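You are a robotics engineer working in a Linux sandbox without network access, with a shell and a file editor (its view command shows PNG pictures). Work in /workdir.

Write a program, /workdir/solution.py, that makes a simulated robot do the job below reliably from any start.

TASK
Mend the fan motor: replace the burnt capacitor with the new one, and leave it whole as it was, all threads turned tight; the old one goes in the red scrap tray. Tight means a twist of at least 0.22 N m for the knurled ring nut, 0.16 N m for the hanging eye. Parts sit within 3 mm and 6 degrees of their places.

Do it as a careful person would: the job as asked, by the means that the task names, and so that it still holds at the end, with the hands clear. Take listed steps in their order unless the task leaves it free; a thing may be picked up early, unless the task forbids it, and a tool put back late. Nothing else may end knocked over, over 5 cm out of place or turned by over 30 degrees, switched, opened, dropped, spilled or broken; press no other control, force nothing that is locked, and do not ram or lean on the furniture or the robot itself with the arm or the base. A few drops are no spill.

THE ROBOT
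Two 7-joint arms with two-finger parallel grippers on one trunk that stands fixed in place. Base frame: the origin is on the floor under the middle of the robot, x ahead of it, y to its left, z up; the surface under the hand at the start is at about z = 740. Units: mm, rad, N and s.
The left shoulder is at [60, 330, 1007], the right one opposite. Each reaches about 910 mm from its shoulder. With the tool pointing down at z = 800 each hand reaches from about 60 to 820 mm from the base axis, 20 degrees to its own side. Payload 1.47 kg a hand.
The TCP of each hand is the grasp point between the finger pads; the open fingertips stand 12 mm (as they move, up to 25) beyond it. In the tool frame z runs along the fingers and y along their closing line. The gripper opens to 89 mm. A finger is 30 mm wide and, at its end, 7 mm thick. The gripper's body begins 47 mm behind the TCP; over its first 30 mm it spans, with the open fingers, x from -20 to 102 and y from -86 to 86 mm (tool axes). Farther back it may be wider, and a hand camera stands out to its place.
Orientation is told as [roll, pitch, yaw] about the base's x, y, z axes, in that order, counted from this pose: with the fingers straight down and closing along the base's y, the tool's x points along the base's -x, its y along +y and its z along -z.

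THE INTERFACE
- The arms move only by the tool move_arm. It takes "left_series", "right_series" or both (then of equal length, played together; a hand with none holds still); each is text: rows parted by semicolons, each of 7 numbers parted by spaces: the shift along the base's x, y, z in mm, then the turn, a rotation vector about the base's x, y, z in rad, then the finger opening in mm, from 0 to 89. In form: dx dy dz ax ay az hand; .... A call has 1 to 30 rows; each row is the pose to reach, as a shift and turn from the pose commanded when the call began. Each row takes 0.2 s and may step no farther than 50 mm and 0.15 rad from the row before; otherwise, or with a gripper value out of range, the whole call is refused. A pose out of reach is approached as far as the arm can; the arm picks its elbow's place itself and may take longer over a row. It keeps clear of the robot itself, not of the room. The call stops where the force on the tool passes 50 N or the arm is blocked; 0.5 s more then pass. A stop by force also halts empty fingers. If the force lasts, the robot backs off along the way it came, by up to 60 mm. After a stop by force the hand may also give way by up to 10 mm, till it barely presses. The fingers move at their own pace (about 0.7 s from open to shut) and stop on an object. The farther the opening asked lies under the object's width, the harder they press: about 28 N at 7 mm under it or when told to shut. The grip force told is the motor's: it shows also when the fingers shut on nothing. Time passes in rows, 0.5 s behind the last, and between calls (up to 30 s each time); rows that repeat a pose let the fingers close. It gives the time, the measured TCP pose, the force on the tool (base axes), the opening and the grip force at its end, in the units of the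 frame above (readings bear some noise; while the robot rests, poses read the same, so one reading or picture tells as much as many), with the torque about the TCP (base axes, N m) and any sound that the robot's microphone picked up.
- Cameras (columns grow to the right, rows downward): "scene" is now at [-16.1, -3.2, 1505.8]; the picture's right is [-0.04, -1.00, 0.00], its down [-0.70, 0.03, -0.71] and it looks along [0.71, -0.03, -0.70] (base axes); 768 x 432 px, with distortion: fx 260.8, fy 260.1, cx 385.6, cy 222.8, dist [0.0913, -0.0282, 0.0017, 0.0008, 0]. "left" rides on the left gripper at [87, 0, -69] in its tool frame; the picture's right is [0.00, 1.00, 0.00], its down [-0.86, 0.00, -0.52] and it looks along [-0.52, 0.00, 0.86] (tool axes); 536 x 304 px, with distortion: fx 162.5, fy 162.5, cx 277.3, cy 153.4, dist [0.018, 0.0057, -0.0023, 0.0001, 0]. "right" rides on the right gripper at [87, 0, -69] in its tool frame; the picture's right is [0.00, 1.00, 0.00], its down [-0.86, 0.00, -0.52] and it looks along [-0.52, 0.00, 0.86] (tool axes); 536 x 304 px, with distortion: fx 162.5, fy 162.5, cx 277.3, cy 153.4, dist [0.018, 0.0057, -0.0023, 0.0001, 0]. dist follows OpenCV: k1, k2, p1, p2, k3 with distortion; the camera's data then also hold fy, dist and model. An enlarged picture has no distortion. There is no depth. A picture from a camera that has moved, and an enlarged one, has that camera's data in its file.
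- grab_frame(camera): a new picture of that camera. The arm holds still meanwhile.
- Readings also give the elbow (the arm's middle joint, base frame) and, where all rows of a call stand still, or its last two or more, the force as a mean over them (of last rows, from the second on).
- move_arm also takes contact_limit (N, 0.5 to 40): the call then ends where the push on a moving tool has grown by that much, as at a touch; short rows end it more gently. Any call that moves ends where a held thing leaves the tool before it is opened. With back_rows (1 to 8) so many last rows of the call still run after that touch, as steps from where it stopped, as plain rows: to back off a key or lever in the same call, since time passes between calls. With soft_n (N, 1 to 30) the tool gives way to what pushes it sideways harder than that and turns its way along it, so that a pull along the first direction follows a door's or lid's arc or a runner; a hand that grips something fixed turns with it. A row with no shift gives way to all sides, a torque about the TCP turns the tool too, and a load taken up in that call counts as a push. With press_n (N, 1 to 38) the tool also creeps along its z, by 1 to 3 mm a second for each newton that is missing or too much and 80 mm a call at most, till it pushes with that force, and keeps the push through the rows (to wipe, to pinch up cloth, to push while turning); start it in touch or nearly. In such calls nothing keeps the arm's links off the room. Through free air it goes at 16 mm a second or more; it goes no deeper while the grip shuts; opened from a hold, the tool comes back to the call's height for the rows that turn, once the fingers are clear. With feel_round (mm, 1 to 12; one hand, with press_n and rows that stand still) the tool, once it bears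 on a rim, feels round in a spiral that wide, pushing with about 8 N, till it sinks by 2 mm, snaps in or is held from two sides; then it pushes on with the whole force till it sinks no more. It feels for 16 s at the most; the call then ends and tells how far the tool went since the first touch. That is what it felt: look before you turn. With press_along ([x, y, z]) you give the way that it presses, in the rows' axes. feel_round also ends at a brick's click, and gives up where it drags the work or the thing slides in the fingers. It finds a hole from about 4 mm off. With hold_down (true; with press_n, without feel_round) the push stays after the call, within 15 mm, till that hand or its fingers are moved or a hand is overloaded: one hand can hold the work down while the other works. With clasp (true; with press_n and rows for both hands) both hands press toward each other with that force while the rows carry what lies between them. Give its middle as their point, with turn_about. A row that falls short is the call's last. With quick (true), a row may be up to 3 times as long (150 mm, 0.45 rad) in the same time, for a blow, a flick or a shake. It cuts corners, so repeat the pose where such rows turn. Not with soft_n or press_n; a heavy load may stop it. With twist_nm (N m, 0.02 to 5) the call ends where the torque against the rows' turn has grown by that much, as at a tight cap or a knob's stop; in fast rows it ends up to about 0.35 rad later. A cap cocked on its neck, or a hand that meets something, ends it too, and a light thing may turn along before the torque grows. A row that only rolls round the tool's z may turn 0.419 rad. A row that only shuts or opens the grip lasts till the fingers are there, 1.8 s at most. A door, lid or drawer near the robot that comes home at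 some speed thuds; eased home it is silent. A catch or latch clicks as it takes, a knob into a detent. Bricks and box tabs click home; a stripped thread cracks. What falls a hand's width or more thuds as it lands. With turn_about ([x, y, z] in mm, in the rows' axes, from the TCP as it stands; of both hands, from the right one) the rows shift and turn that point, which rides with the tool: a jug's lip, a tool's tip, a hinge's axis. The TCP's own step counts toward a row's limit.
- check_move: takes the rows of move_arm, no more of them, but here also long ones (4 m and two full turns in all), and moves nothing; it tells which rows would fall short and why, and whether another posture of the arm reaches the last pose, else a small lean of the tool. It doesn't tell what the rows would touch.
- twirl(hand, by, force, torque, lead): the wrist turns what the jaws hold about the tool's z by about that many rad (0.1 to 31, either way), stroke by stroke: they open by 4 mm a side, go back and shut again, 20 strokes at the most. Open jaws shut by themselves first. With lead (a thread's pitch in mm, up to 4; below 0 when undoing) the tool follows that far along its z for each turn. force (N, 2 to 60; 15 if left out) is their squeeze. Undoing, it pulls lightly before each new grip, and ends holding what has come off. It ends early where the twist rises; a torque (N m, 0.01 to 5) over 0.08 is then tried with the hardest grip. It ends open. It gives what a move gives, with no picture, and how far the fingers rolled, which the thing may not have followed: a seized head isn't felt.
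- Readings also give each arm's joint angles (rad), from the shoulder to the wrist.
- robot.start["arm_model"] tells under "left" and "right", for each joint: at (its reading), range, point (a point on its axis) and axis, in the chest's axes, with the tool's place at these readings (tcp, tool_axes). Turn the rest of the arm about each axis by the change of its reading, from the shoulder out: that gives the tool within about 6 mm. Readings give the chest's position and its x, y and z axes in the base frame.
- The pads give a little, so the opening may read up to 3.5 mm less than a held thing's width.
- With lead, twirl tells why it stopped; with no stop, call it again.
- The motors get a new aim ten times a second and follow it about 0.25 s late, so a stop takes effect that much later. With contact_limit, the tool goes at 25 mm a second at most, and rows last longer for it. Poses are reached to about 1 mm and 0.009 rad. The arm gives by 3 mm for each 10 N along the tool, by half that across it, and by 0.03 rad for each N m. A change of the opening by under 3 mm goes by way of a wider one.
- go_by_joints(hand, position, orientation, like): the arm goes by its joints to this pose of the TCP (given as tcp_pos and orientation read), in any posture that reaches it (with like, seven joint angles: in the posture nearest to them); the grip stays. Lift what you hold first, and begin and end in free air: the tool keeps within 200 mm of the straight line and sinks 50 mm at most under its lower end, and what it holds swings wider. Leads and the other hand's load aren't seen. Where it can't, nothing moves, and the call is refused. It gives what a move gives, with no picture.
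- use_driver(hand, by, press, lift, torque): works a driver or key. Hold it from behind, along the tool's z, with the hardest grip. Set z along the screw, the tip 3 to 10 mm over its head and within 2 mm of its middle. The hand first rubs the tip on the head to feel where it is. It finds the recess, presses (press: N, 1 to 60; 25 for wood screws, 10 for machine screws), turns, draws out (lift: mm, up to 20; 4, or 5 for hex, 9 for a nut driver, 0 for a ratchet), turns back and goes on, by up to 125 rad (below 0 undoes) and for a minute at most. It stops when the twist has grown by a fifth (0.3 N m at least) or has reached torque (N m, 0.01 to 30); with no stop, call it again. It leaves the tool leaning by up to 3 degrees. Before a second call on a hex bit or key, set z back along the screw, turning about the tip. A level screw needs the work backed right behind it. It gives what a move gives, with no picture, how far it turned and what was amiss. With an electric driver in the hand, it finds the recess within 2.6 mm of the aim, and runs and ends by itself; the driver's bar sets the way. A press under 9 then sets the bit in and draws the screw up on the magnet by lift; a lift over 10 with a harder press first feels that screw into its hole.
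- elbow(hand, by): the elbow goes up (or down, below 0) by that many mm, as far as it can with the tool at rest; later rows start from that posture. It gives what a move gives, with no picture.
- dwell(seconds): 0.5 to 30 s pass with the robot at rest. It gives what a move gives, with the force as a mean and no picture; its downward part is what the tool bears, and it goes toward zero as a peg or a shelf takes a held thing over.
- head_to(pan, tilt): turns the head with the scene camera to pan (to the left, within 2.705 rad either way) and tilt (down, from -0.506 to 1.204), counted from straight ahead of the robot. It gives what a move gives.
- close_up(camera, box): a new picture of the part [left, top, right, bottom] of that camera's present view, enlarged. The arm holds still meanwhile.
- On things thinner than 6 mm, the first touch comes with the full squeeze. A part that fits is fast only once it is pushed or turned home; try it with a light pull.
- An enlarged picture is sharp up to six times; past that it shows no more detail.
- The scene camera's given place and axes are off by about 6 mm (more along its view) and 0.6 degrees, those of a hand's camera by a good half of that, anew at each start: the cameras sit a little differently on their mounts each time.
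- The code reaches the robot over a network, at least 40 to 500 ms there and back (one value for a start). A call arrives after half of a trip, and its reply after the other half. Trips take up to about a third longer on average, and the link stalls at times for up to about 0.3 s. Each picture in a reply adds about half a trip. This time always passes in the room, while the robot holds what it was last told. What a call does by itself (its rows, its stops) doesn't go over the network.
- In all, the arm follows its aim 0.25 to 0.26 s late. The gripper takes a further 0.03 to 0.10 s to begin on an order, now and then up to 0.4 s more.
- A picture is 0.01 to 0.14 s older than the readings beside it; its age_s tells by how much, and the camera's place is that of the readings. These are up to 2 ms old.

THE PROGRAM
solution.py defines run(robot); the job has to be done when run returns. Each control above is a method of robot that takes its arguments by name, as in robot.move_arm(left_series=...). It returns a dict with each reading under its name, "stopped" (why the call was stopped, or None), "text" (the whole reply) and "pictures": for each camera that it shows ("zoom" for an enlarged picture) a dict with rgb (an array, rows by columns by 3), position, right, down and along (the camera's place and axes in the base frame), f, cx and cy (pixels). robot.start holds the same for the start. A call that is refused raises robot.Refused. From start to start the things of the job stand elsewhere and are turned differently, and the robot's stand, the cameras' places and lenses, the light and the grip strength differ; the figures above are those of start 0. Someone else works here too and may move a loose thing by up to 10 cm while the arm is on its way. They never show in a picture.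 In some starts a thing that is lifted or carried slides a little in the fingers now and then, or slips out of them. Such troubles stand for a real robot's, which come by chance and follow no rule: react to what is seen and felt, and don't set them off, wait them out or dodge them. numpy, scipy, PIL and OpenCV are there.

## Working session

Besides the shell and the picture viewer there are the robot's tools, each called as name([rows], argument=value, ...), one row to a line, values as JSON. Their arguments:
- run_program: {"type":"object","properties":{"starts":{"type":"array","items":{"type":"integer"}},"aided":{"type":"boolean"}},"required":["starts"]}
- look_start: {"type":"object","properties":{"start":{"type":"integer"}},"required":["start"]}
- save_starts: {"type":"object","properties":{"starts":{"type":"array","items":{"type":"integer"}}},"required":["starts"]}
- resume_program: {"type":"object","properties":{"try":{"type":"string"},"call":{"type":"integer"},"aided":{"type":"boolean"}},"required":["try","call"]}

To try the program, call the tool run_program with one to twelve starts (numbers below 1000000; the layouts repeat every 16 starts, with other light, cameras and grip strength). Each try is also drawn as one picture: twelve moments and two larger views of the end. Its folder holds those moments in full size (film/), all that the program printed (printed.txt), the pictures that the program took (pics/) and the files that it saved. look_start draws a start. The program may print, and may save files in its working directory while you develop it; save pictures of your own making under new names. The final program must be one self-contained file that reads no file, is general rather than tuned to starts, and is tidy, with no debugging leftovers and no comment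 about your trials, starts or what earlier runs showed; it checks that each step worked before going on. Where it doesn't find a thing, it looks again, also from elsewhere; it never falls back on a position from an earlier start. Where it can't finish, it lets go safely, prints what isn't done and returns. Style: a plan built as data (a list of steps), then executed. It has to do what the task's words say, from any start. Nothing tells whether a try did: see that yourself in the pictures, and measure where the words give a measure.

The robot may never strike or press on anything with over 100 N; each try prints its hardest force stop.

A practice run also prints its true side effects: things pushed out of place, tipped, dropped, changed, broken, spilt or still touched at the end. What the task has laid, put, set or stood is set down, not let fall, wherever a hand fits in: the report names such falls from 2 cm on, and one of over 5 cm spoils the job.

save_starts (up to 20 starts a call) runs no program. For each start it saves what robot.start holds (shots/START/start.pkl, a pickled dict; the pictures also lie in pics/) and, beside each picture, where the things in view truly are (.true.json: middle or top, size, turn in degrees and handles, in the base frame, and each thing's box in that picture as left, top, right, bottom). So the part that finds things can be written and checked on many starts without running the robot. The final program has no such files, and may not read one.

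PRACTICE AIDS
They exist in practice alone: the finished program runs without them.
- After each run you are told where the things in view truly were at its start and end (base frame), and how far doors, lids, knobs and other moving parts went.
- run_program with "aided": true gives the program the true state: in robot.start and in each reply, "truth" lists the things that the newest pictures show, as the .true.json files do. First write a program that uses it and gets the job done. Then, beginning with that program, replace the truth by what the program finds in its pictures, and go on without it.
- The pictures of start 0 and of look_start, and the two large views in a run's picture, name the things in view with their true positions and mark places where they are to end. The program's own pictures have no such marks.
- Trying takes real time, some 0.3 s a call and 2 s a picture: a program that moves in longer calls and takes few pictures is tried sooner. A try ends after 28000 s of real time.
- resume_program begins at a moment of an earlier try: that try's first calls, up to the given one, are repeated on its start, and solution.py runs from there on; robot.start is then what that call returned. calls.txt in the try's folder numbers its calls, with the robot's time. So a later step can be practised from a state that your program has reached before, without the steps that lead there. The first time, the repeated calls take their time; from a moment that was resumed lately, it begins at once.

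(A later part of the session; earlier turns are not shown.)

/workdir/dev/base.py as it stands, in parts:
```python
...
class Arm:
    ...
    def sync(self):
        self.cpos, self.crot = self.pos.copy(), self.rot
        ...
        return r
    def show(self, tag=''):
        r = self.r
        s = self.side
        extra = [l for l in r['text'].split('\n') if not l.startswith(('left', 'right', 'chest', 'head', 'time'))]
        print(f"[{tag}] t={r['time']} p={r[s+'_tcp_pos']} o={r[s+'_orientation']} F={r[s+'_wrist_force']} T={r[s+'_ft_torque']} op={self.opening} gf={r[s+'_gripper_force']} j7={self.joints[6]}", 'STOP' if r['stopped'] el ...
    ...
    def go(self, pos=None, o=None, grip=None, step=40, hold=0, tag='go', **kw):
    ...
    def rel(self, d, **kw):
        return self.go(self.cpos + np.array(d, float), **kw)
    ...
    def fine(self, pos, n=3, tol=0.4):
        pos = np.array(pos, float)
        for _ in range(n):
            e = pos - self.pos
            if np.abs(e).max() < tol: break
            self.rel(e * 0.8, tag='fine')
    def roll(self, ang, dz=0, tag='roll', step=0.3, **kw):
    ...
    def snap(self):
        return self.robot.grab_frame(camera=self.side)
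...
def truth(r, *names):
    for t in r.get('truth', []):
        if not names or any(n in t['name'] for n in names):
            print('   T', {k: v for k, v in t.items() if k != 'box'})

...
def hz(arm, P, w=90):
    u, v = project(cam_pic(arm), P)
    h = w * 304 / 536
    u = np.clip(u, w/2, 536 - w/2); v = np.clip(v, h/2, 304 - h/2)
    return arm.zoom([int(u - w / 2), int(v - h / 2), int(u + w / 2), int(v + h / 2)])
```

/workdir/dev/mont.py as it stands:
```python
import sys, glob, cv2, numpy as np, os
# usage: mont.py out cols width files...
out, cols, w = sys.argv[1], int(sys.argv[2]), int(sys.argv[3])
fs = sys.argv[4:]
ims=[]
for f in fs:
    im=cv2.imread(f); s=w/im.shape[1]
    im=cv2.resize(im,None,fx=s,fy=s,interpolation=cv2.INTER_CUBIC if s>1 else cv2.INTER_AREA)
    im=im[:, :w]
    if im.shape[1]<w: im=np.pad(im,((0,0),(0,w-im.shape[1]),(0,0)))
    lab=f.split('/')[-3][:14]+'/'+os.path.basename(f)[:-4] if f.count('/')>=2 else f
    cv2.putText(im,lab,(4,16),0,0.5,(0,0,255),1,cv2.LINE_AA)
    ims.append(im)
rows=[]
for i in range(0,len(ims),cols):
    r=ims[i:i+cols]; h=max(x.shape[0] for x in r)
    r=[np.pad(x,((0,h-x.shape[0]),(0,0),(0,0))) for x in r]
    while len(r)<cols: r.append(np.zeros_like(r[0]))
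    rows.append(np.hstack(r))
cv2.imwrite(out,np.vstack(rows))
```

resume_program(try="007_start0", call=159, aided=true)

```text
start 0: the program ran to its end; ended at 353 s after 50 calls; force stops 0; side effects: burnt capacitor is still touched; picture: runs/008_start0/film.png
truly, at the start (base frame, mm): canopy middle [700.0, 150.0, 840.0], turned -90.0 degrees; new capacitor middle [556.0, 76.0, 754.0], turned -96.0 degrees; knurled ring nut middle [700.0, 150.0, 884.0], turned -90.0 degrees; hanging eye middle [700.0, 150.0, 920.0], turned -90.0 degrees; fan scrap tray top [730.0, -210.0, 744.0], turned -90.0 degrees
truly, at the end (base frame, mm): canopy middle [481.0, 232.0, 778.0], turned -105.0 degrees; new capacitor middle [556.0, 76.0, 754.0], turned -96.0 degrees; retaining clip middle [441.0, 380.0, 756.0], turned -90.0 degrees; knurled ring nut middle [617.0, 288.0, 746.0], turned -38.0 degrees; hanging eye middle [557.0, 329.0, 766.0], turned 0.0 degrees; burnt capacitor middle [670.0, 150.0, 870.0], turned -90.0 degrees; fan scrap tray top [730.0, -210.0, 744.0], turned -90.0 degrees; leaflet middle [963.0, 70.0, 873.0], turned -105.0 degrees; red scrap tray middle [730.0, -210.0, 755.0], turned -90.0 degrees
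 756.0], 'size': [52.0, 12.0, 32.0], 'yaw': -90.0, 'tilt': 0, 'foot_top_z': [740.0, 772.0]}
[go] t=333.6 p=[439.6, 381.8, 949.3] o=[-0.004, -0.005, 0.0] F=[-0.2, -1.3, 0.2] T=[0.0, -0.01, 0.02] op=70.0 gf=0.1 j7=-2.798  
[go] t=336.2 p=[667.9, 151.7, 948.1] o=[-0.002, -0.002, 0.0] F=[-0.2, 0.0, -0.8] T=[0.04, -0.03, -0.01] op=60.0 gf=0.0 j7=-2.529  
[go] t=337.4 p=[669.0, 149.2, 879.8] o=[-0.002, -0.003, 0.0] F=[-0.1, 0.1, -0.4] T=[0.0, 0.03, -0.04] op=60.0 gf=0.1 j7=-2.491  
[go] t=338.6 p=[668.8, 150.2, 846.1] o=[-0.002, -0.003, 0.001] F=[-0.4, -0.6, 0.2] T=[0.02, -0.01, 0.02] op=60.0 gf=0.1 j7=-2.475  
[fine] t=339.5 p=[668.8, 150.8, 845.2] o=[-0.002, -0.003, 0.001] F=[0.2, -0.4, 0.1] T=[0.0, 0.02, -0.01] op=60.0 gf=0.0 j7=-2.475  
[fine] t=340.3 p=[668.6, 149.4, 844.4] o=[-0.004, -0.003, 0.001] F=[-0.4, -0.2, -0.4] T=[0.0, 0.01, -0.03] op=60.0 gf=0.1 j7=-2.471  
[fine] t=341.2 p=[668.6, 150.5, 845.1] o=[-0.004, -0.003, 0.001] F=[-0.1, 0.5, 0.6] T=[0.01, -0.01, 0.04] op=60.0 gf=0.2 j7=-2.473  
[shut] t=342.7 p=[668.3, 149.8, 845.1] o=[-0.004, -0.003, 0.001] F=[0.1, -0.3, 1.0] T=[0.01, 0.04, 0.0] op=38.0 gf=27.8 j7=-2.463  
[up] t=343.6 p=[668.3, 149.9, 845.1] o=[-0.004, -0.003, 0.0] F=[1.9, -2.2, 0.4] T=[0.01, -0.05, 0.03] op=38.0 gf=27.4 j7=-2.463  
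[up] t=344.4 p=[668.3, 149.9, 845.1] o=[-0.004, -0.003, 0.0] F=[3.2, -2.9, -3.3] T=[-0.03, -0.09, 0.07] op=38.0 gf=28.0 j7=-2.463  
[up] t=346.0 p=[668.3, 150.5, 849.6] o=[-0.004, -0.003, 0.001] F=[0.8, -0.2, 0.6] T=[-0.03, 0.01, -0.01] op=38.0 gf=27.6 j7=-2.464  ['heard: pop']
[up] t=347.0 p=[668.1, 150.3, 851.3] o=[-0.004, -0.003, 0.001] F=[-0.4, -0.7, -0.3] T=[-0.02, 0.03, -0.01] op=38.0 gf=28.3 j7=-2.466  
[up] t=347.8 p=[668.2, 150.5, 853.4] o=[-0.004, -0.003, 0.001] F=[0.1, -0.2, 0.1] T=[-0.02, 0.02, 0.03] op=38.0 gf=28.4 j7=-2.466  
[up] t=348.7 p=[668.1, 150.3, 855.5] o=[-0.004, -0.003, 0.001] F=[0.3, -1.0, -0.5] T=[0.01, 0.02, 0.01] op=38.0 gf=27.8 j7=-2.468  
[up] t=349.5 p=[669.3, 150.3, 857.5] o=[-0.004, -0.003, 0.001] F=[0.6, 0.1, -0.4] T=[-0.02, -0.01, 0.0] op=38.0 gf=27.5 j7=-2.471  
[up] t=350.3 p=[669.2, 150.2, 859.3] o=[-0.004, -0.003, 0.001] F=[-0.3, -0.3, -1.0] T=[0.01, 0.01, 0.03] op=38.0 gf=27.9 j7=-2.471  
[go] t=352.4 p=[669.2, 149.9, 895.7] o=[-0.002, -0.003, 0.001] F=[0.6, -0.1, -0.3] T=[-0.03, -0.04, 0.02] op=38.0 gf=27.5 j7=-2.492  
   T {'name': 'burnt capacitor', 'centre': [670.0, 150.0, 870.0], 'size': [38.0, 18.0, 28.0], 'yaw': -90.0, 'tilt': 0, 'foot_top_z': [856.0, 884.0]}
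```

```bash
cd /workdir; d=$(ls -d runs/* | tail -1); cat $d/printed.txt | grep -v '^\[-\|^\[fine\|^\[go' | cut -c1-170 | head -12; tail -1 $d/calls.txt; python3 dev/mont.py dev/m.png 2 640 $(ls $d/pics/*zoom.png | tail -8)
```

```text
[shut] t=313.6 p=[668.7, 150.1, 848.1] o=[-0.001, -0.005, 0.005] F=[-0.2, 0.4, 0.5] T=[0.01, -0.03, 0.0] op=51.8 gf=26.9 j7=-2.564  
[up] t=314.6 p=[668.7, 150.2, 848.1] o=[-0.003, -0.005, 0.004] F=[2.8, -1.2, -3.6] T=[-0.01, -0.1, 0.02] op=51.8 gf=27.6 j7=-2.566  
[up] t=315.5 p=[668.7, 150.2, 848.1] o=[-0.003, -0.005, 0.005] F=[2.9, -1.0, -5.7] T=[0.0, -0.1, 0.02] op=51.8 gf=27.4 j7=-2.564  
[up] t=316.5 p=[668.7, 149.9, 854.1] o=[-0.001, -0.003, 0.005] F=[-0.6, 0.1, 0.2] T=[-0.01, -0.01, 0.01] op=51.8 gf=27.7 j7=-2.567  ['heard: pop']
[up] t=317.3 p=[668.6, 150.0, 856.1] o=[-0.001, -0.005, 0.005] F=[0.0, -0.4, -0.5] T=[0.0, 0.02, -0.01] op=51.8 gf=27.3 j7=-2.567  
[up] t=318.2 p=[668.6, 150.3, 858.4] o=[-0.001, -0.005, 0.005] F=[0.0, 0.7, 0.3] T=[-0.01, -0.04, -0.01] op=51.8 gf=27.6 j7=-2.569  
[up] t=319.0 p=[668.4, 150.1, 860.5] o=[-0.001, -0.005, 0.005] F=[0.3, 0.5, 0.0] T=[-0.01, 0.0, -0.03] op=51.8 gf=28.2 j7=-2.569  
[up] t=319.9 p=[668.3, 148.8, 862.8] o=[-0.001, -0.005, 0.005] F=[0.8, 0.9, -1.0] T=[-0.05, 0.0, -0.02] op=51.8 gf=27.6 j7=-2.569  
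[up] t=320.7 p=[669.0, 149.3, 864.9] o=[-0.003, -0.005, 0.005] F=[-0.4, -0.3, -0.3] T=[0.01, 0.01, -0.01] op=51.8 gf=28.3 j7=-2.571  
   T {'name': 'retaining clip', 'centre': [441.0, 380.0, 756.0], 'size': [52.0, 12.0, 32.0], 'yaw': -90.0, 'tilt': 0, 'foot_top_z': [740.0, 772.0]}
[shut] t=342.7 p=[668.3, 149.8, 845.1] o=[-0.004, -0.003, 0.001] F=[0.1, -0.3, 1.0] T=[0.01, 0.04, 0.0] op=38.0 gf=27.8 j7=-2.463  
[up] t=343.6 p=[668.3, 149.9, 845.1] o=[-0.004, -0.003, 0.0] F=[1.9, -2.2, 0.4] T=[0.01, -0.05, 0.03] op=38.0 gf=27.4 j7=-2.463  
209 352.7 s close_up
```

View /workdir/dev/m.png

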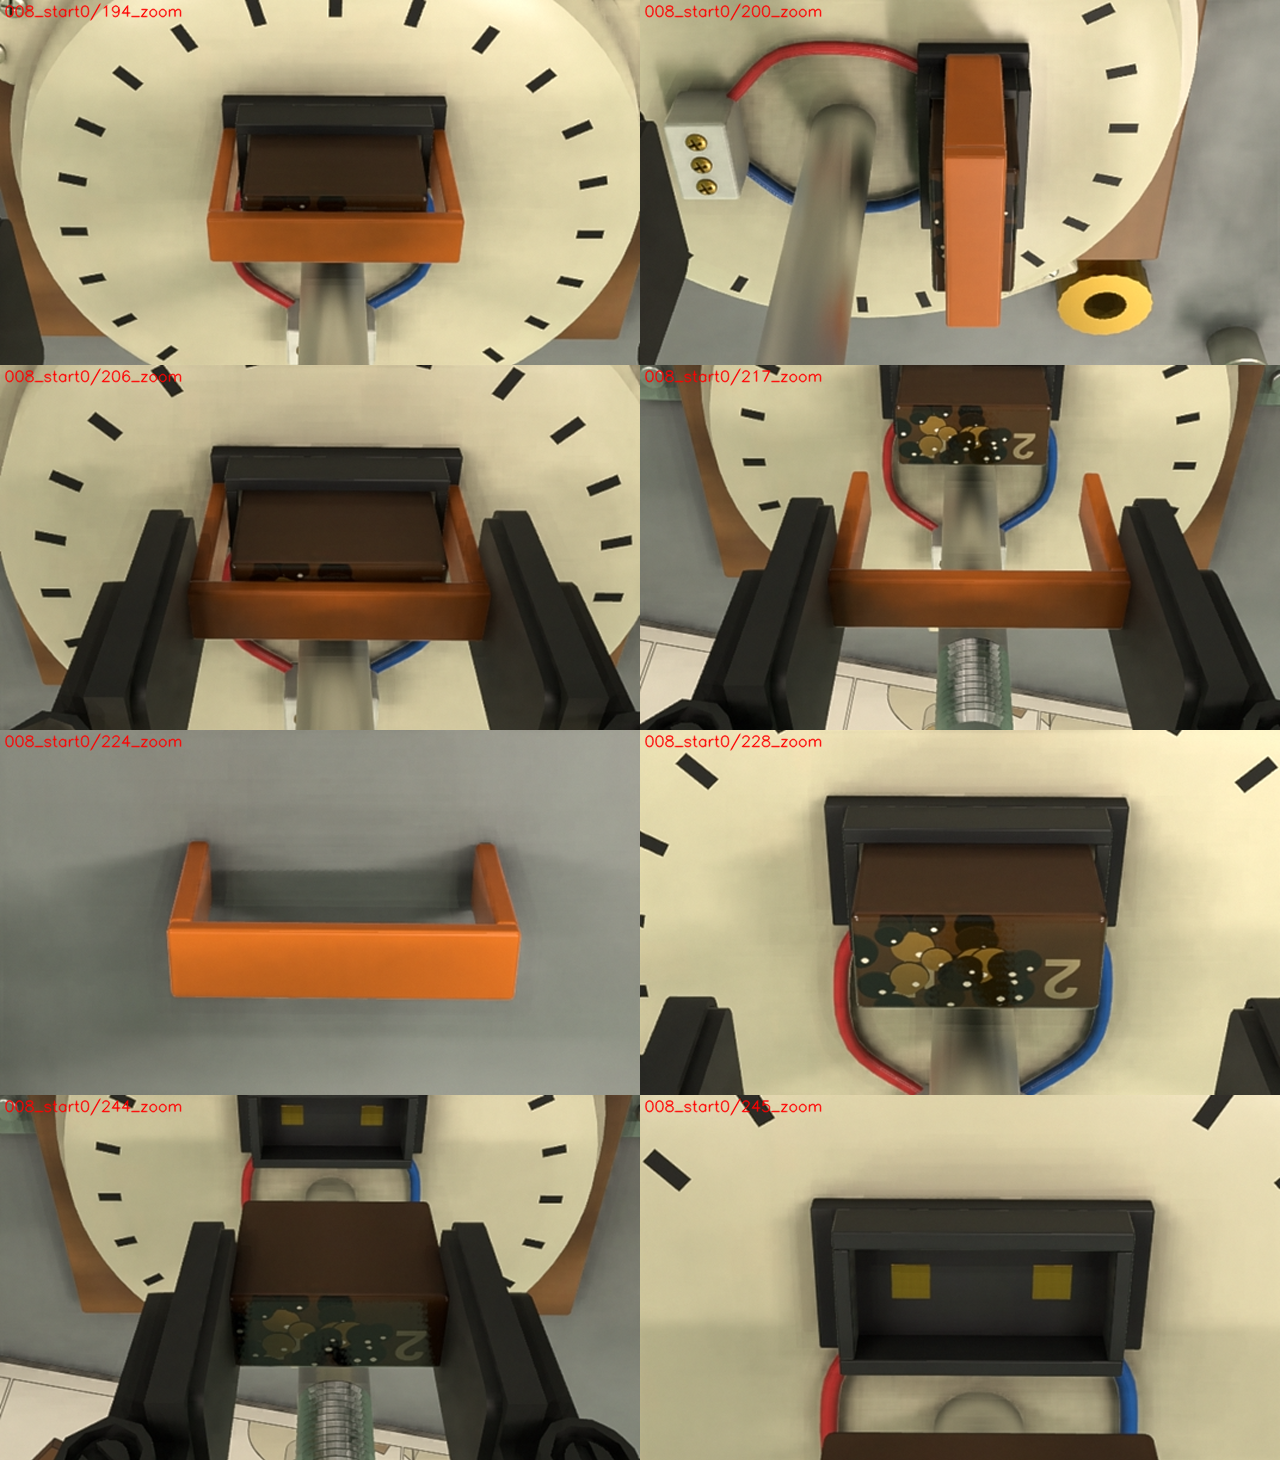

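```bash
cd /workdir; d=runs/008_start0; ls $d/film $d/pics | head -40 | tr '\n' ' '; python3 - <<'EOF'
import cv2,glob,numpy as np
fs=sorted(glob.glob('runs/008_start0/film/*.png'))[:4]+sorted(glob.glob('runs/007_start0/film/*.png'))[-4:]
ims=[]
for f in fs:
    im=cv2.imread(f); h,w=im.shape[:2]
    c=im[int(h*.35):int(h*.75),int(w*.25):int(w*.6)]
    c=cv2.resize(c,(400,260),interpolation=cv2.INTER_CUBIC); cv2.putText(c,f[5:8]+f[-12:],(4,16),0,0.5,(0,0,255),1); ims.append(c)
cv2.imwrite('dev/m.png',np.vstack([np.hstack(ims[:4]),np.hstack(ims[4:])]))
EOF
```

```text
runs/008_start0/film: 00_209s.png 01_221s.png 02_233s.png 03_246s.png 04_260s.png 05_274s.png 06_274s.png 07_289s.png 08_305s.png 09_323s.png 10_340s.png 11_353s.png  runs/008_start0/pics: 192_zoom.json 192_zoom.png 194_zoom.json 194_zoom.png 200_zoom.json 200_zoom.png 206_zoom.json 206_zoom.png 217_zoom.json 217_zoom.png 224_zoom.json 224_zoom.png 228_zoom.json 228_zoom.png 244_zoom.json 244_zoom.png 245_zoom.json 245_zoom.png 
```

View /workdir/dev/m.png

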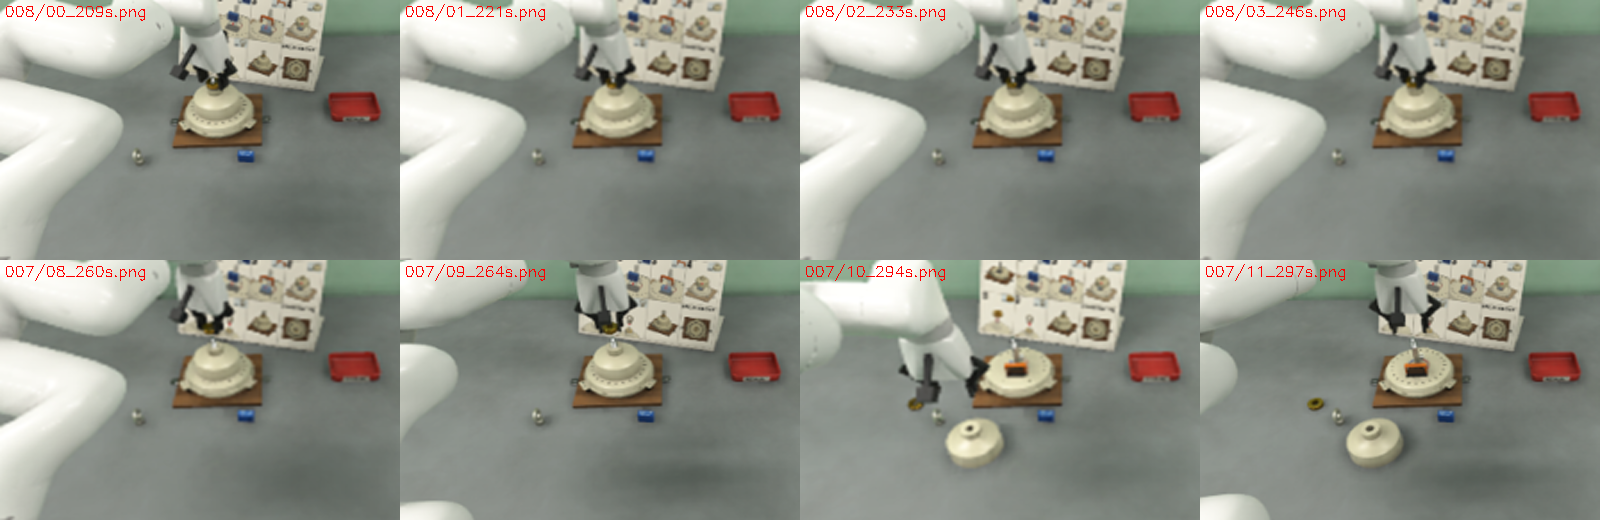

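```bash
cd /workdir; python3 - <<'EOF'
import cv2,glob,numpy as np
fs=sorted(glob.glob('runs/008_start0/film/*.png'))[4:]
ims=[]
for f in fs:
    im=cv2.imread(f); h,w=im.shape[:2]
    c=im[int(h*.35):int(h*.75),int(w*.25):int(w*.6)]
    c=cv2.resize(c,(400,260),interpolation=cv2.INTER_CUBIC); cv2.putText(c,f[5:8]+f[-12:],(4,16),0,0.5,(0,0,255),1); ims.append(c)
cv2.imwrite('dev/m.png',np.vstack([np.hstack(ims[:4]),np.hstack(ims[4:])]))
EOF
head -3 runs/008_start0/printed.txt | cut -c1-200; sed -n '128,150p' runs/008_start0/calls.txt | tr '\n' ';'; echo; sed -n '128,150p' runs/007_start0/calls.txt | tr '\n' ';'
```

```text
[go] t=296.5 p=[639.3, 150.2, 889.2] o=[-0.005, -0.004, 0.0] F=[-0.3, 0.0, 0.1] T=[0.03, -0.02, 0.01] op=88.8 gf=0.1 j7=-2.566  
[go] t=297.7 p=[637.9, 151.1, 947.6] o=[-0.007, 0.0, 0.0] F=[0.7, 0.3, 0.3] T=[0.04, 0.0, 0.0] op=88.8 gf=0.0 j7=-2.599  
[go] t=299.7 p=[666.3, 228.9, 951.7] o=[-0.005, -0.001, 0.0] F=[0.6, 0.0, 0.0] T=[-0.01, 0.0, -0.05] op=88.8 gf=0.0 j7=-2.744  
128 256.9 s move_arm;129 258.2 s move_arm;130 259.6 s move_arm;131 263.0 s move_arm;132 263.1 s grab_frame;133 263.4 s grab_frame;134 263.6 s close_up;135 266.0 s move_arm;136 267.6 s move_arm;137 269.6 s move_arm;138 270.9 s move_arm;139 272.1 s move_arm;140 272.2 s grab_frame;141 273.5 s move_arm;142 275.6 s move_arm;143 275.7 s close_up;144 277.2 s move_arm;145 278.2 s move_arm;146 278.9 s move_arm;147 279.8 s move_arm;148 281.5 s move_arm;149 283.0 s move_arm;150 285.4 s move_arm;
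128 257.2 s move_arm;129 258.5 s move_arm;130 259.9 s move_arm;131 263.5 s move_arm;132 263.6 s grab_frame;133 263.8 s grab_frame;134 264.1 s close_up;135 266.3 s move_arm;136 267.9 s move_arm;137 269.7 s move_arm;138 270.7 s move_arm;139 271.9 s move_arm;140 272.1 s grab_frame;141 273.4 s move_arm;142 275.7 s move_arm;143 275.9 s close_up;144 277.4 s move_arm;145 278.2 s move_arm;146 279.1 s move_arm;147 279.9 s move_arm;148 281.6 s move_arm;149 283.1 s move_arm;150 285.5 s move_arm;
```

View /workdir/dev/m.png

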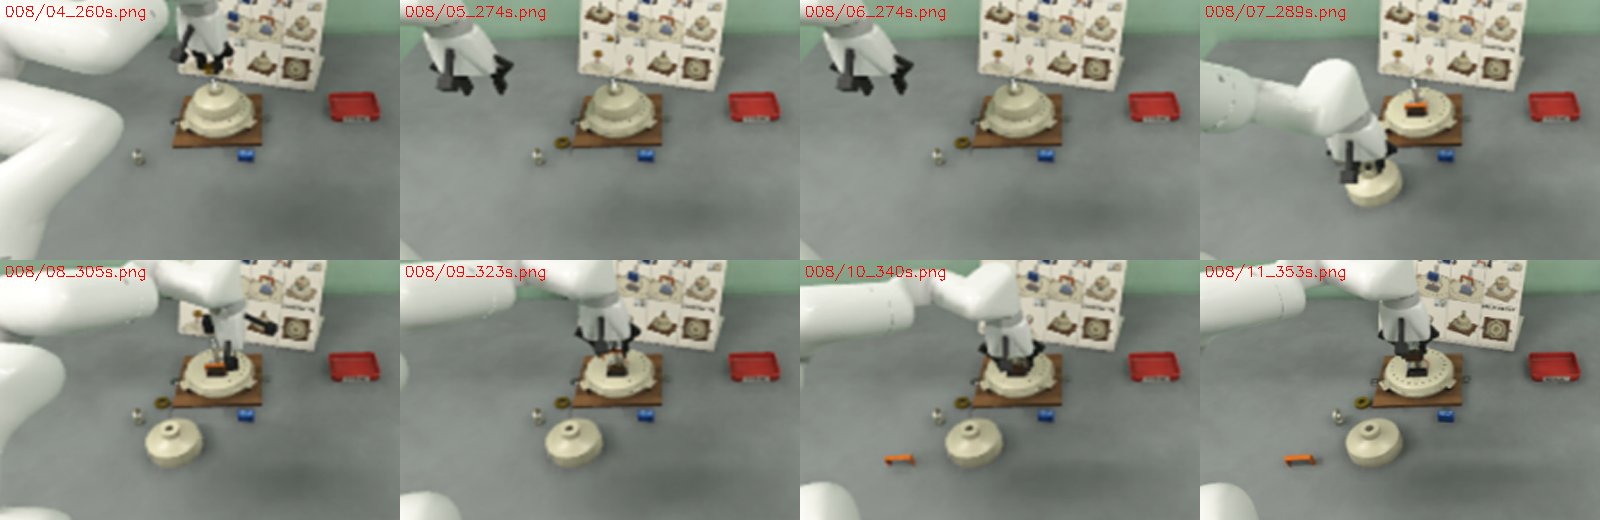

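```bash
cd /workdir; cat > dev/e7.py <<'EOF'
def run(robot):
    L, R = Arm(robot, 'left'), Arm(robot, 'right')
    L.grip = 0
    L.go([669,150,950], o=[0,0,0], tag='-')
    L.go([480,-30,950], tag='-')
    L.go([480,-30,790], tag='-')
    L.go([480,-30,770], contact_limit=4, step=3)
    L.go(grip=60, tag='-')
    L.go([480,-30,900], tag='-')
    L.go([556,76,900], o=[0,0,math.pi-0.105], tag='-')
    L.go([556,76,779], step=25, tag='-')
    L.fine([556,76,779])
    L.go(grip=0, tag='shut')
    L.go([556,76,950], tag='-')
    L.go([640,150,950], o=[0,0,0], tag='-')
    L.go([669,150,950], tag='-')
    L.go([669,150,862], tag='-')
    L.fine([669,150,862])
    truth(hz(L, L.pos - [0,0,25], 160), 'new')
    for dx,dy in [(-3,0),(-2,0),(-1,0),(0,3),(0,2),(0,1),(0,0)]:
        L.go([669+dx,150+dy,860], tag='-')
        L.fine([669+dx,150+dy,860])
        r = L.rel([0,0,-18], step=2, contact_limit=5, tag=f'try {dx} {dy}')
        if dx or dy: L.rel([0,0,8], tag='-')
    for k in range(6):
        r = L.rel([0,0,-1.5], tag='push')
        if L.force[2] > 25: break
    truth(hz(L, L.pos - [0,0,25], 160), 'new')
    L.go([669,150,845], tag='relax')
    L.rel([0,0,1.2], tag='pull')
    L.go(grip=60)
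    L.go([669,150,950], tag='-')
    L.go([441,380,950], grip=70, tag='-')
    L.go([441,380,782], tag='-')
    L.fine([441,380,782])
    L.go(grip=0, tag='shut')
    L.go([441,380,950], tag='-')
    L.go([669,150,950], tag='-')
    L.go([669,150,880], tag='-')
    L.fine([669,150,880])
    truth(hz(L, L.pos - [0,0,25], 160), 'clip')
    for dx,dy in [(-3,0),(0,2),(0,1),(0,0)]:
        L.go([669+dx,150+dy,862], tag='-')
        L.fine([669+dx,150+dy,862])
        r = L.rel([0,0,-18], step=2, contact_limit=5, tag=f'try {dx} {dy}')
        if dx or dy: L.rel([0,0,8], tag='-')
    for k in range(6):
        r = L.rel([0,0,-1.5], tag='push')
        if L.force[2] > 25: break
    truth(hz(L, L.pos - [0,0,25], 160), 'clip')
    L.go([669,150,848], tag='relax')
    L.rel([0,0,1.2], tag='pull')
    L.go(grip=70)
    L.go([669,150,950], tag='-')
EOF
sed -i "s/    def show(self, tag=''):/    def show(self, tag=''):\n        if tag in ('-', 'fine') and not self.r['stopped'] and 'heard' not in self.r['text']: return/" dev/base.py
cat dev/base.py dev/e7.py > solution.py
```

```text
(no output)
```

resume_program(try="008_start0", call=209, aided=true)

```text
start 0: the program ran to its end; ended at 479 s after 110 calls; force stops 0; side effects: none; picture: runs/009_start0/film.png
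truly, at the start (base frame, mm): canopy middle [700.0, 150.0, 840.0], turned -90.0 degrees; new capacitor middle [556.0, 76.0, 754.0], turned -96.0 degrees; knurled ring nut middle [700.0, 150.0, 884.0], turned -90.0 degrees; hanging eye middle [700.0, 150.0, 920.0], turned -90.0 degrees; fan scrap tray top [730.0, -210.0, 744.0], turned -90.0 degrees
truly, at the end (base frame, mm): canopy middle [481.0, 232.0, 778.0], turned -105.0 degrees; new capacitor middle [669.0, 150.0, 821.0], turned 90.0 degrees; retaining clip middle [669.0, 150.0, 822.0], turned -90.0 degrees; knurled ring nut middle [617.0, 288.0, 746.0], turned -38.0 degrees; hanging eye middle [557.0, 329.0, 766.0], turned 0.0 degrees; burnt capacitor middle [480.0, -29.0, 754.0], turned -90.0 degrees; fan scrap tray top [730.0, -210.0, 744.0], turned -90.0 degrees; leaflet middle [963.0, 70.0, 873.0], turned -105.0 degrees; red scrap tray middle [730.0, -210.0, 755.0], turned -90.0 degrees
0.2, 5.2] T=[0.0, 0.07, -0.04] op=38.0 gf=27.4 j7=-2.491  
[pull] t=429.2 p=[668.2, 149.9, 848.3] o=[0.0, -0.005, 0.004] F=[0.0, 0.5, 3.4] T=[0.0, 0.01, 0.02] op=38.0 gf=27.6 j7=-2.489  
[go] t=430.7 p=[668.2, 149.9, 848.2] o=[0.0, -0.005, 0.004] F=[0.8, -0.3, -0.5] T=[0.01, -0.03, 0.01] op=60.0 gf=0.1 j7=-2.491  
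[shut] t=440.6 p=[441.5, 380.5, 782.3] o=[0.004, 0.002, 0.002] F=[0.2, -1.4, -1.0] T=[0.01, 0.02, -0.03] op=52.0 gf=27.6 j7=-2.745  
   T {'name': 'retaining clip', 'centre': [669.0, 151.0, 853.0], 'size': [52.0, 12.0, 32.0], 'yaw': -90.0, 'tilt': 0, 'foot_top_z': [838.0, 869.0]}
[try -3 0] t=451.7 p=[664.7, 149.9, 851.0] o=[0.004, 0.002, 0.002] F=[0.3, 1.0, 1.1] T=[0.03, -0.02, 0.0] op=52.0 gf=27.9 j7=-2.471 STOP 
[try 0 2] t=457.8 p=[669.4, 150.4, 855.3] o=[0.002, 0.002, 0.002] F=[-0.2, 0.9, 0.6] T=[0.0, 0.02, -0.01] op=52.0 gf=28.1 j7=-2.484 STOP 
[try 0 1] t=462.4 p=[669.3, 151.8, 856.0] o=[0.0, -0.002, 0.003] F=[-0.6, 0.6, 0.9] T=[-0.01, 0.03, -0.02] op=52.0 gf=28.0 j7=-2.484 STOP 
[try 0 0] t=469.0 p=[670.3, 149.8, 851.0] o=[0.0, -0.002, 0.003] F=[-0.1, -0.4, 0.6] T=[0.0, 0.01, -0.03] op=52.0 gf=27.9 j7=-2.482 STOP 
[push] t=469.9 p=[669.5, 150.0, 850.8] o=[0.0, -0.003, 0.003] F=[0.8, 1.2, 1.5] T=[0.03, 0.02, 0.02] op=52.0 gf=28.3 j7=-2.48  
[push] t=470.7 p=[669.6, 150.0, 850.7] o=[0.0, -0.003, 0.002] F=[-0.9, -0.6, 5.9] T=[0.04, 0.05, -0.02] op=52.0 gf=27.5 j7=-2.482  
[push] t=471.5 p=[669.7, 150.1, 850.7] o=[0.0, -0.003, 0.002] F=[-1.5, -0.6, 6.9] T=[0.06, 0.04, -0.02] op=52.0 gf=27.6 j7=-2.482  
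[push] t=472.4 p=[670.0, 150.0, 850.6] o=[0.0, -0.005, 0.002] F=[-2.9, 1.7, 10.3] T=[0.02, 0.14, -0.02] op=52.0 gf=27.4 j7=-2.48  
[push] t=473.2 p=[670.0, 149.7, 850.6] o=[0.0, -0.007, 0.004] F=[-2.4, 1.2, 10.7] T=[0.05, 0.08, 0.01] op=52.0 gf=27.9 j7=-2.478  
[push] t=474.0 p=[670.1, 149.7, 848.2] o=[0.002, -0.002, 0.002] F=[0.0, -0.3, 10.5] T=[0.16, 0.29, 0.02] op=52.0 gf=28.1 j7=-2.48  ['heard: snap, snap']
   T {'name': 'retaining clip', 'centre': [669.0, 150.0, 822.0], 'size': [52.0, 12.0, 32.0], 'yaw': -90.0, 'tilt': 0, 'foot_top_z': [806.0, 838.0]}
[relax] t=475.1 p=[670.0, 149.8, 848.1] o=[0.002, -0.003, 0.002] F=[5.6, -1.6, 1.2] T=[0.04, 0.08, -0.02] op=52.0 gf=27.7 j7=-2.48  
[pull] t=475.9 p=[670.0, 149.8, 848.1] o=[0.002, -0.003, 0.002] F=[5.8, -1.3, -1.0] T=[0.09, 0.06, -0.02] op=52.0 gf=27.7 j7=-2.48  
[go] t=477.4 p=[670.1, 149.8, 848.0] o=[0.002, -0.002, 0.002] F=[0.4, -0.5, 0.3] T=[0.01, 0.0, -0.04] op=70.0 gf=0.1 j7=-2.482
```

```bash
cd /workdir; d=$(ls -d runs/* | tail -1); cat $d/printed.txt | cut -c1-170 | head -24; tail -1 $d/calls.txt; python3 dev/mont.py dev/m.png 2 500 $(ls $d/pics/*zoom.png | tail -4)
```

```text
[go] t=357.4 p=[479.0, -29.5, 784.0] o=[0.002, 0.002, -0.002] F=[-0.5, 0.1, 0.8] T=[-0.03, 0.02, -0.06] op=38.1 gf=27.6 j7=-1.934 STOP 
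[shut] t=371.0 p=[556.2, 75.7, 778.8] o=[0.005, 0.0, 3.035] F=[-0.6, -1.4, -0.2] T=[0.01, 0.01, 0.01] op=38.0 gf=27.7 j7=0.602  
   T {'name': 'new capacitor', 'centre': [669.0, 149.0, 838.0], 'size': [38.0, 18.0, 28.0], 'yaw': 90.0, 'tilt': 0, 'foot_top_z': [824.0, 852.0]}
[try -3 0] t=388.3 p=[666.3, 149.8, 852.9] o=[0.002, -0.002, 0.002] F=[0.0, 0.1, 0.9] T=[0.01, 0.02, -0.01] op=38.0 gf=27.5 j7=-2.482 STOP 
[try -2 0] t=394.7 p=[668.4, 149.9, 850.3] o=[0.002, -0.002, 0.004] F=[0.6, -0.1, 0.3] T=[0.0, -0.04, 0.01] op=38.0 gf=28.3 j7=-2.485 STOP 
[try -1 0] t=400.8 p=[668.2, 149.9, 852.2] o=[0.002, -0.005, 0.003] F=[2.5, 0.9, 0.4] T=[0.03, -0.09, 0.0] op=38.0 gf=27.7 j7=-2.484 STOP 
[try 0 3] t=406.2 p=[670.2, 153.2, 852.9] o=[0.002, -0.002, 0.004] F=[-1.1, -0.7, 0.4] T=[0.02, -0.03, -0.01] op=38.0 gf=28.0 j7=-2.498 STOP 
[try 0 2] t=412.4 p=[668.7, 149.9, 852.1] o=[0.0, 0.002, 0.002] F=[-2.0, -1.4, 1.1] T=[-0.04, 0.1, 0.0] op=38.0 gf=27.6 j7=-2.496 STOP 
[try 0 1] t=417.6 p=[668.5, 149.9, 851.9] o=[0.0, 0.0, 0.002] F=[-1.3, -0.5, -0.5] T=[-0.04, 0.02, 0.0] op=38.0 gf=27.8 j7=-2.492 STOP 
[try 0 0] t=422.2 p=[668.6, 149.8, 850.7] o=[0.002, 0.002, 0.002] F=[-2.5, 0.6, 0.9] T=[0.0, 0.08, -0.05] op=38.0 gf=27.6 j7=-2.494 STOP 
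[push] t=423.0 p=[668.6, 149.9, 850.7] o=[0.0, 0.002, 0.002] F=[-3.6, 0.5, 2.2] T=[0.03, 0.13, 0.01] op=38.0 gf=27.6 j7=-2.496  
[push] t=423.9 p=[668.6, 149.8, 850.5] o=[0.002, 0.002, 0.002] F=[-5.4, 2.4, 4.8] T=[0.04, 0.2, -0.03] op=38.0 gf=27.3 j7=-2.494  
[push] t=424.7 p=[668.5, 149.9, 849.8] o=[0.003, 0.002, 0.002] F=[-6.3, 2.6, 7.8] T=[0.05, 0.21, 0.03] op=38.0 gf=27.6 j7=-2.494  
[push] t=425.5 p=[668.4, 149.9, 849.1] o=[0.0, -0.002, 0.002] F=[-3.9, 0.3, 8.1] T=[0.05, 0.13, -0.01] op=38.0 gf=27.6 j7=-2.492  
[push] t=426.4 p=[668.6, 149.8, 848.8] o=[0.0, 0.002, 0.002] F=[-6.7, 1.5, 10.1] T=[0.06, 0.18, 0.0] op=38.0 gf=27.8 j7=-2.494  
[push] t=427.2 p=[668.5, 149.8, 848.3] o=[0.002, 0.002, 0.002] F=[-6.1, 1.9, 10.5] T=[0.04, 0.26, -0.03] op=38.0 gf=28.0 j7=-2.494  
   T {'name': 'new capacitor', 'centre': [669.0, 150.0, 823.0], 'size': [38.0, 18.0, 28.0], 'yaw': 90.0, 'tilt': 0, 'foot_top_z': [809.0, 837.0]}
[relax] t=428.4 p=[668.2, 149.8, 848.3] o=[0.0, -0.005, 0.004] F=[-0.2, -0.2, 5.2] T=[0.0, 0.07, -0.04] op=38.0 gf=27.4 j7=-2.491  
[pull] t=429.2 p=[668.2, 149.9, 848.3] o=[0.0, -0.005, 0.004] F=[0.0, 0.5, 3.4] T=[0.0, 0.01, 0.02] op=38.0 gf=27.6 j7=-2.489  
[go] t=430.7 p=[668.2, 149.9, 848.2] o=[0.0, -0.005, 0.004] F=[0.8, -0.3, -0.5] T=[0.01, -0.03, 0.01] op=60.0 gf=0.1 j7=-2.491  
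[shut] t=440.6 p=[441.5, 380.5, 782.3] o=[0.004, 0.002, 0.002] F=[0.2, -1.4, -1.0] T=[0.01, 0.02, -0.03] op=52.0 gf=27.6 j7=-2.745  
   T {'name': 'retaining clip', 'centre': [669.0, 151.0, 853.0], 'size': [52.0, 12.0, 32.0], 'yaw': -90.0, 'tilt': 0, 'foot_top_z': [838.0, 869.0]}
[try -3 0] t=451.7 p=[664.7, 149.9, 851.0] o=[0.004, 0.002, 0.002] F=[0.3, 1.0, 1.1] T=[0.03, -0.02, 0.0] op=52.0 gf=27.9 j7=-2.471 STOP 
[try 0 2] t=457.8 p=[669.4, 150.4, 855.3] o=[0.002, 0.002, 0.002] F=[-0.2, 0.9, 0.6] T=[0.0, 0.02, -0.01] op=52.0 gf=28.1 j7=-2.484 STOP 
319 478.6 s move_arm
```

View /workdir/dev/m.png

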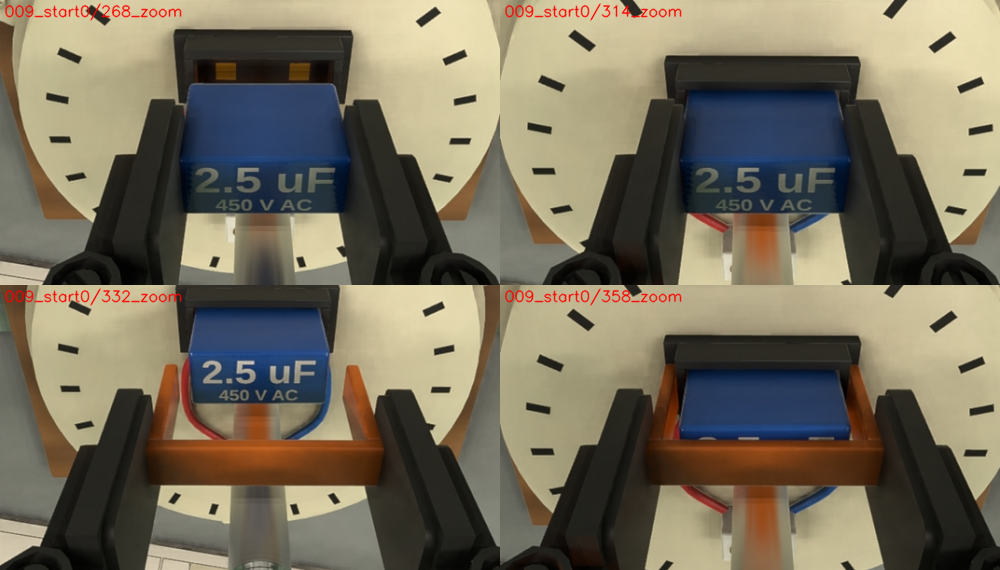

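```bash
cd /workdir; cat > dev/e8.py <<'EOF'
def run(robot):
    L, R = Arm(robot, 'left'), Arm(robot, 'right')
    L.grip = 60
    L.go([481,232,950], o=[0,0,0], tag='-')
    L.go([481,232,823], tag='-')
    L.fine([481,232,823])
    L.go(grip=0, tag='shut')
    L.go([481,232,1000], tag='-')
    L.go([700,150,1000], o=[0,0,0.26], tag='-')
    L.go([700,150,950], tag='-')
    L.fine([700,150,950])
    truth(hz(L, L.pos - [0,0,25], 160), 'canopy')
    L.rel([0,0,-70], step=4, contact_limit=5, tag='down')
    truth(hz(L, L.pos - [0,0,25], 160), 'canopy')
    L.go(press_n=10, soft_n=2, hold=4, tag='press'); L.sync()
    L.go(grip=60)
    L.go([700,150,950], tag='-')
    L.go([617,288,950], o=[0,0,2.4], grip=55, tag='-')
    L.go([617,288,766], tag='-')
    L.fine([617,288,766])
    L.go(grip=0, tag='shut')
    L.go([617,288,950], tag='-')
    L.go([700,150,950], tag='-')
    L.roll(2.85 - L.joints[6], step=0.41, tag='-')
    L.go([700,150,930], tag='-')
    L.fine([700,150,930])
    truth(hz(L, L.pos - [0,0,25], 160), 'nut')
    L.rel([0,0,-25], step=2, contact_limit=4, tag='down')
    truth(hz(L, L.pos - [0,0,25], 160), 'nut')
    for k in range(10):
        r = L.roll(-5.7, step=0.41, press_n=4, soft_n=2, twist_nm=0.12, tag='screw'); L.sync()
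        if r['stopped']: break
        r = L.rel([0,0,4], contact_limit=5, step=2, tag='pull'); L.sync()
        L.go(grip=50, tag='-')
        L.roll(2.85 - L.joints[6], step=0.41, tag='-')
        z = L.pos[2]
        L.fine([700,150,z], n=2)
        L.go(grip=0, tag='-')
        truth(L.snap(), 'nut')
    for k in range(3):
        L.roll(-0.3, step=0.03, twist_nm=0.3, tag='tight')
    L.go(grip=55)
    L.go([700,150,950], tag='-')
EOF
cat dev/base.py dev/e8.py > solution.py
```

```text
(no output)
```

resume_program(try="009_start0", call=319, aided=true)

```text
start 0: the program ran to its end; ended at 673 s after 114 calls; force stops 4, the hardest at 53 N; side effects: none; picture: runs/010_start0/film.png
truly, at the start (base frame, mm): canopy middle [700.0, 150.0, 840.0], turned -90.0 degrees; new capacitor middle [556.0, 76.0, 754.0], turned -96.0 degrees; knurled ring nut middle [700.0, 150.0, 884.0], turned -90.0 degrees; hanging eye middle [700.0, 150.0, 920.0], turned -90.0 degrees; fan scrap tray top [730.0, -210.0, 744.0], turned -90.0 degrees
truly, at the end (base frame, mm): canopy middle [701.0, 150.0, 840.0], turned -90.0 degrees; new capacitor middle [529.0, 54.0, 749.0], turned -130.0 degrees; retaining clip middle [440.0, 380.0, 756.0], turned -90.0 degrees; knurled ring nut middle [604.0, 278.0, 746.0], turned -41.0 degrees; hanging eye middle [557.0, 329.0, 766.0], turned 0.0 degrees; burnt capacitor middle [480.0, -29.0, 754.0], turned -90.0 degrees; fan scrap tray top [730.0, -210.0, 744.0], turned -90.0 degrees; leaflet middle [963.0, 70.0, 873.0], turned -105.0 degrees; red scrap tray middle [730.0, -210.0, 755.0], turned -90.0 degrees
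53 N']
[pull] t=619.7 p=[700.0, 151.1, 933.8] o=[0.028, 0.01, -0.183] F=[-0.9, 0.3, -0.1] T=[0.01, 0.02, -0.01] op=0.3 gf=22.1 j7=-2.857  ['stops so far: 4, the hardest at 53 N']
   T {'name': 'knurled ring nut', 'centre': [604.0, 278.0, 746.0], 'size': [36.0, 36.0, 12.0], 'yaw': -41.0, 'tilt': 180, 'foot_top_z': [740.0, 752.0]}
[screw] t=630.6 p=[700.4, 151.0, 932.4] o=[0.03, 0.014, -0.181] F=[1.7, 0.0, 4.6] T=[0.03, -0.07, -0.02] op=0.1 gf=22.8 j7=-2.857  ['stops so far: 4, the hardest at 53 N']
[pull] t=631.8 p=[700.2, 149.9, 933.7] o=[0.03, 0.017, -0.177] F=[-0.4, -0.5, 0.0] T=[-0.03, 0.04, 0.0] op=0.1 gf=22.5 j7=-2.852  ['stops so far: 4, the hardest at 53 N']
   T {'name': 'knurled ring nut', 'centre': [604.0, 278.0, 746.0], 'size': [36.0, 36.0, 12.0], 'yaw': -41.0, 'tilt': 180, 'foot_top_z': [740.0, 752.0]}
[screw] t=642.0 p=[700.5, 150.9, 932.6] o=[0.028, 0.01, -0.18] F=[-1.1, 0.5, 5.3] T=[-0.03, -0.04, 0.04] op=0.0 gf=21.6 j7=-2.857  ['stops so far: 4, the hardest at 53 N']
[pull] t=643.3 p=[700.1, 151.0, 933.8] o=[0.03, 0.012, -0.174] F=[-0.4, -0.7, 0.4] T=[-0.03, -0.04, -0.03] op=0.0 gf=21.3 j7=-2.852  ['stops so far: 4, the hardest at 53 N']
   T {'name': 'knurled ring nut', 'centre': [604.0, 278.0, 746.0], 'size': [36.0, 36.0, 12.0], 'yaw': -41.0, 'tilt': 180, 'foot_top_z': [740.0, 752.0]}
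[screw] t=655.2 p=[699.7, 150.5, 932.3] o=[0.031, 0.012, -0.173] F=[-0.5, 0.5, 2.4] T=[0.0, -0.06, -0.01] op=0.0 gf=22.5 j7=-2.848  ['stops so far: 4, the hardest at 53 N']
[pull] t=656.2 p=[698.8, 149.6, 935.9] o=[0.031, 0.014, -0.167] F=[-0.6, 0.2, 0.5] T=[0.0, -0.03, 0.01] op=0.0 gf=22.1 j7=-2.843  ['stops so far: 4, the hardest at 53 N']
   T {'name': 'knurled ring nut', 'centre': [604.0, 278.0, 746.0], 'size': [36.0, 36.0, 12.0], 'yaw': -41.0, 'tilt': 180, 'foot_top_z': [740.0, 752.0]}
[tight] t=665.1 p=[699.4, 149.6, 934.3] o=[0.031, 0.012, -1.056] F=[0.4, 0.8, 0.2] T=[-0.01, -0.01, -0.02] op=0.0 gf=21.0 j7=2.267  ['stops so far: 4, the hardest at 53 N']
[tight] t=667.8 p=[699.5, 150.7, 936.0] o=[0.032, 0.012, -1.361] F=[-0.1, 0.7, 0.7] T=[0.02, 0.01, -0.01] op=0.0 gf=21.5 j7=1.976  ['stops so far: 4, the hardest at 53 N']
[tight] t=670.4 p=[699.4, 150.2, 935.6] o=[0.031, 0.014, -1.656] F=[0.1, 0.3, 0.8] T=[0.0, -0.02, 0.02] op=0.0 gf=22.0 j7=1.695  ['stops so far: 4, the hardest at 53 N']
[go] t=671.6 p=[699.4, 150.2, 935.5] o=[0.031, 0.014, -1.656] F=[0.4, 0.3, 1.1] T=[0.0, 0.01, 0.0] op=55.1 gf=0.0 j7=1.695  ['stops so far: 4, the hardest at 53 N']
```

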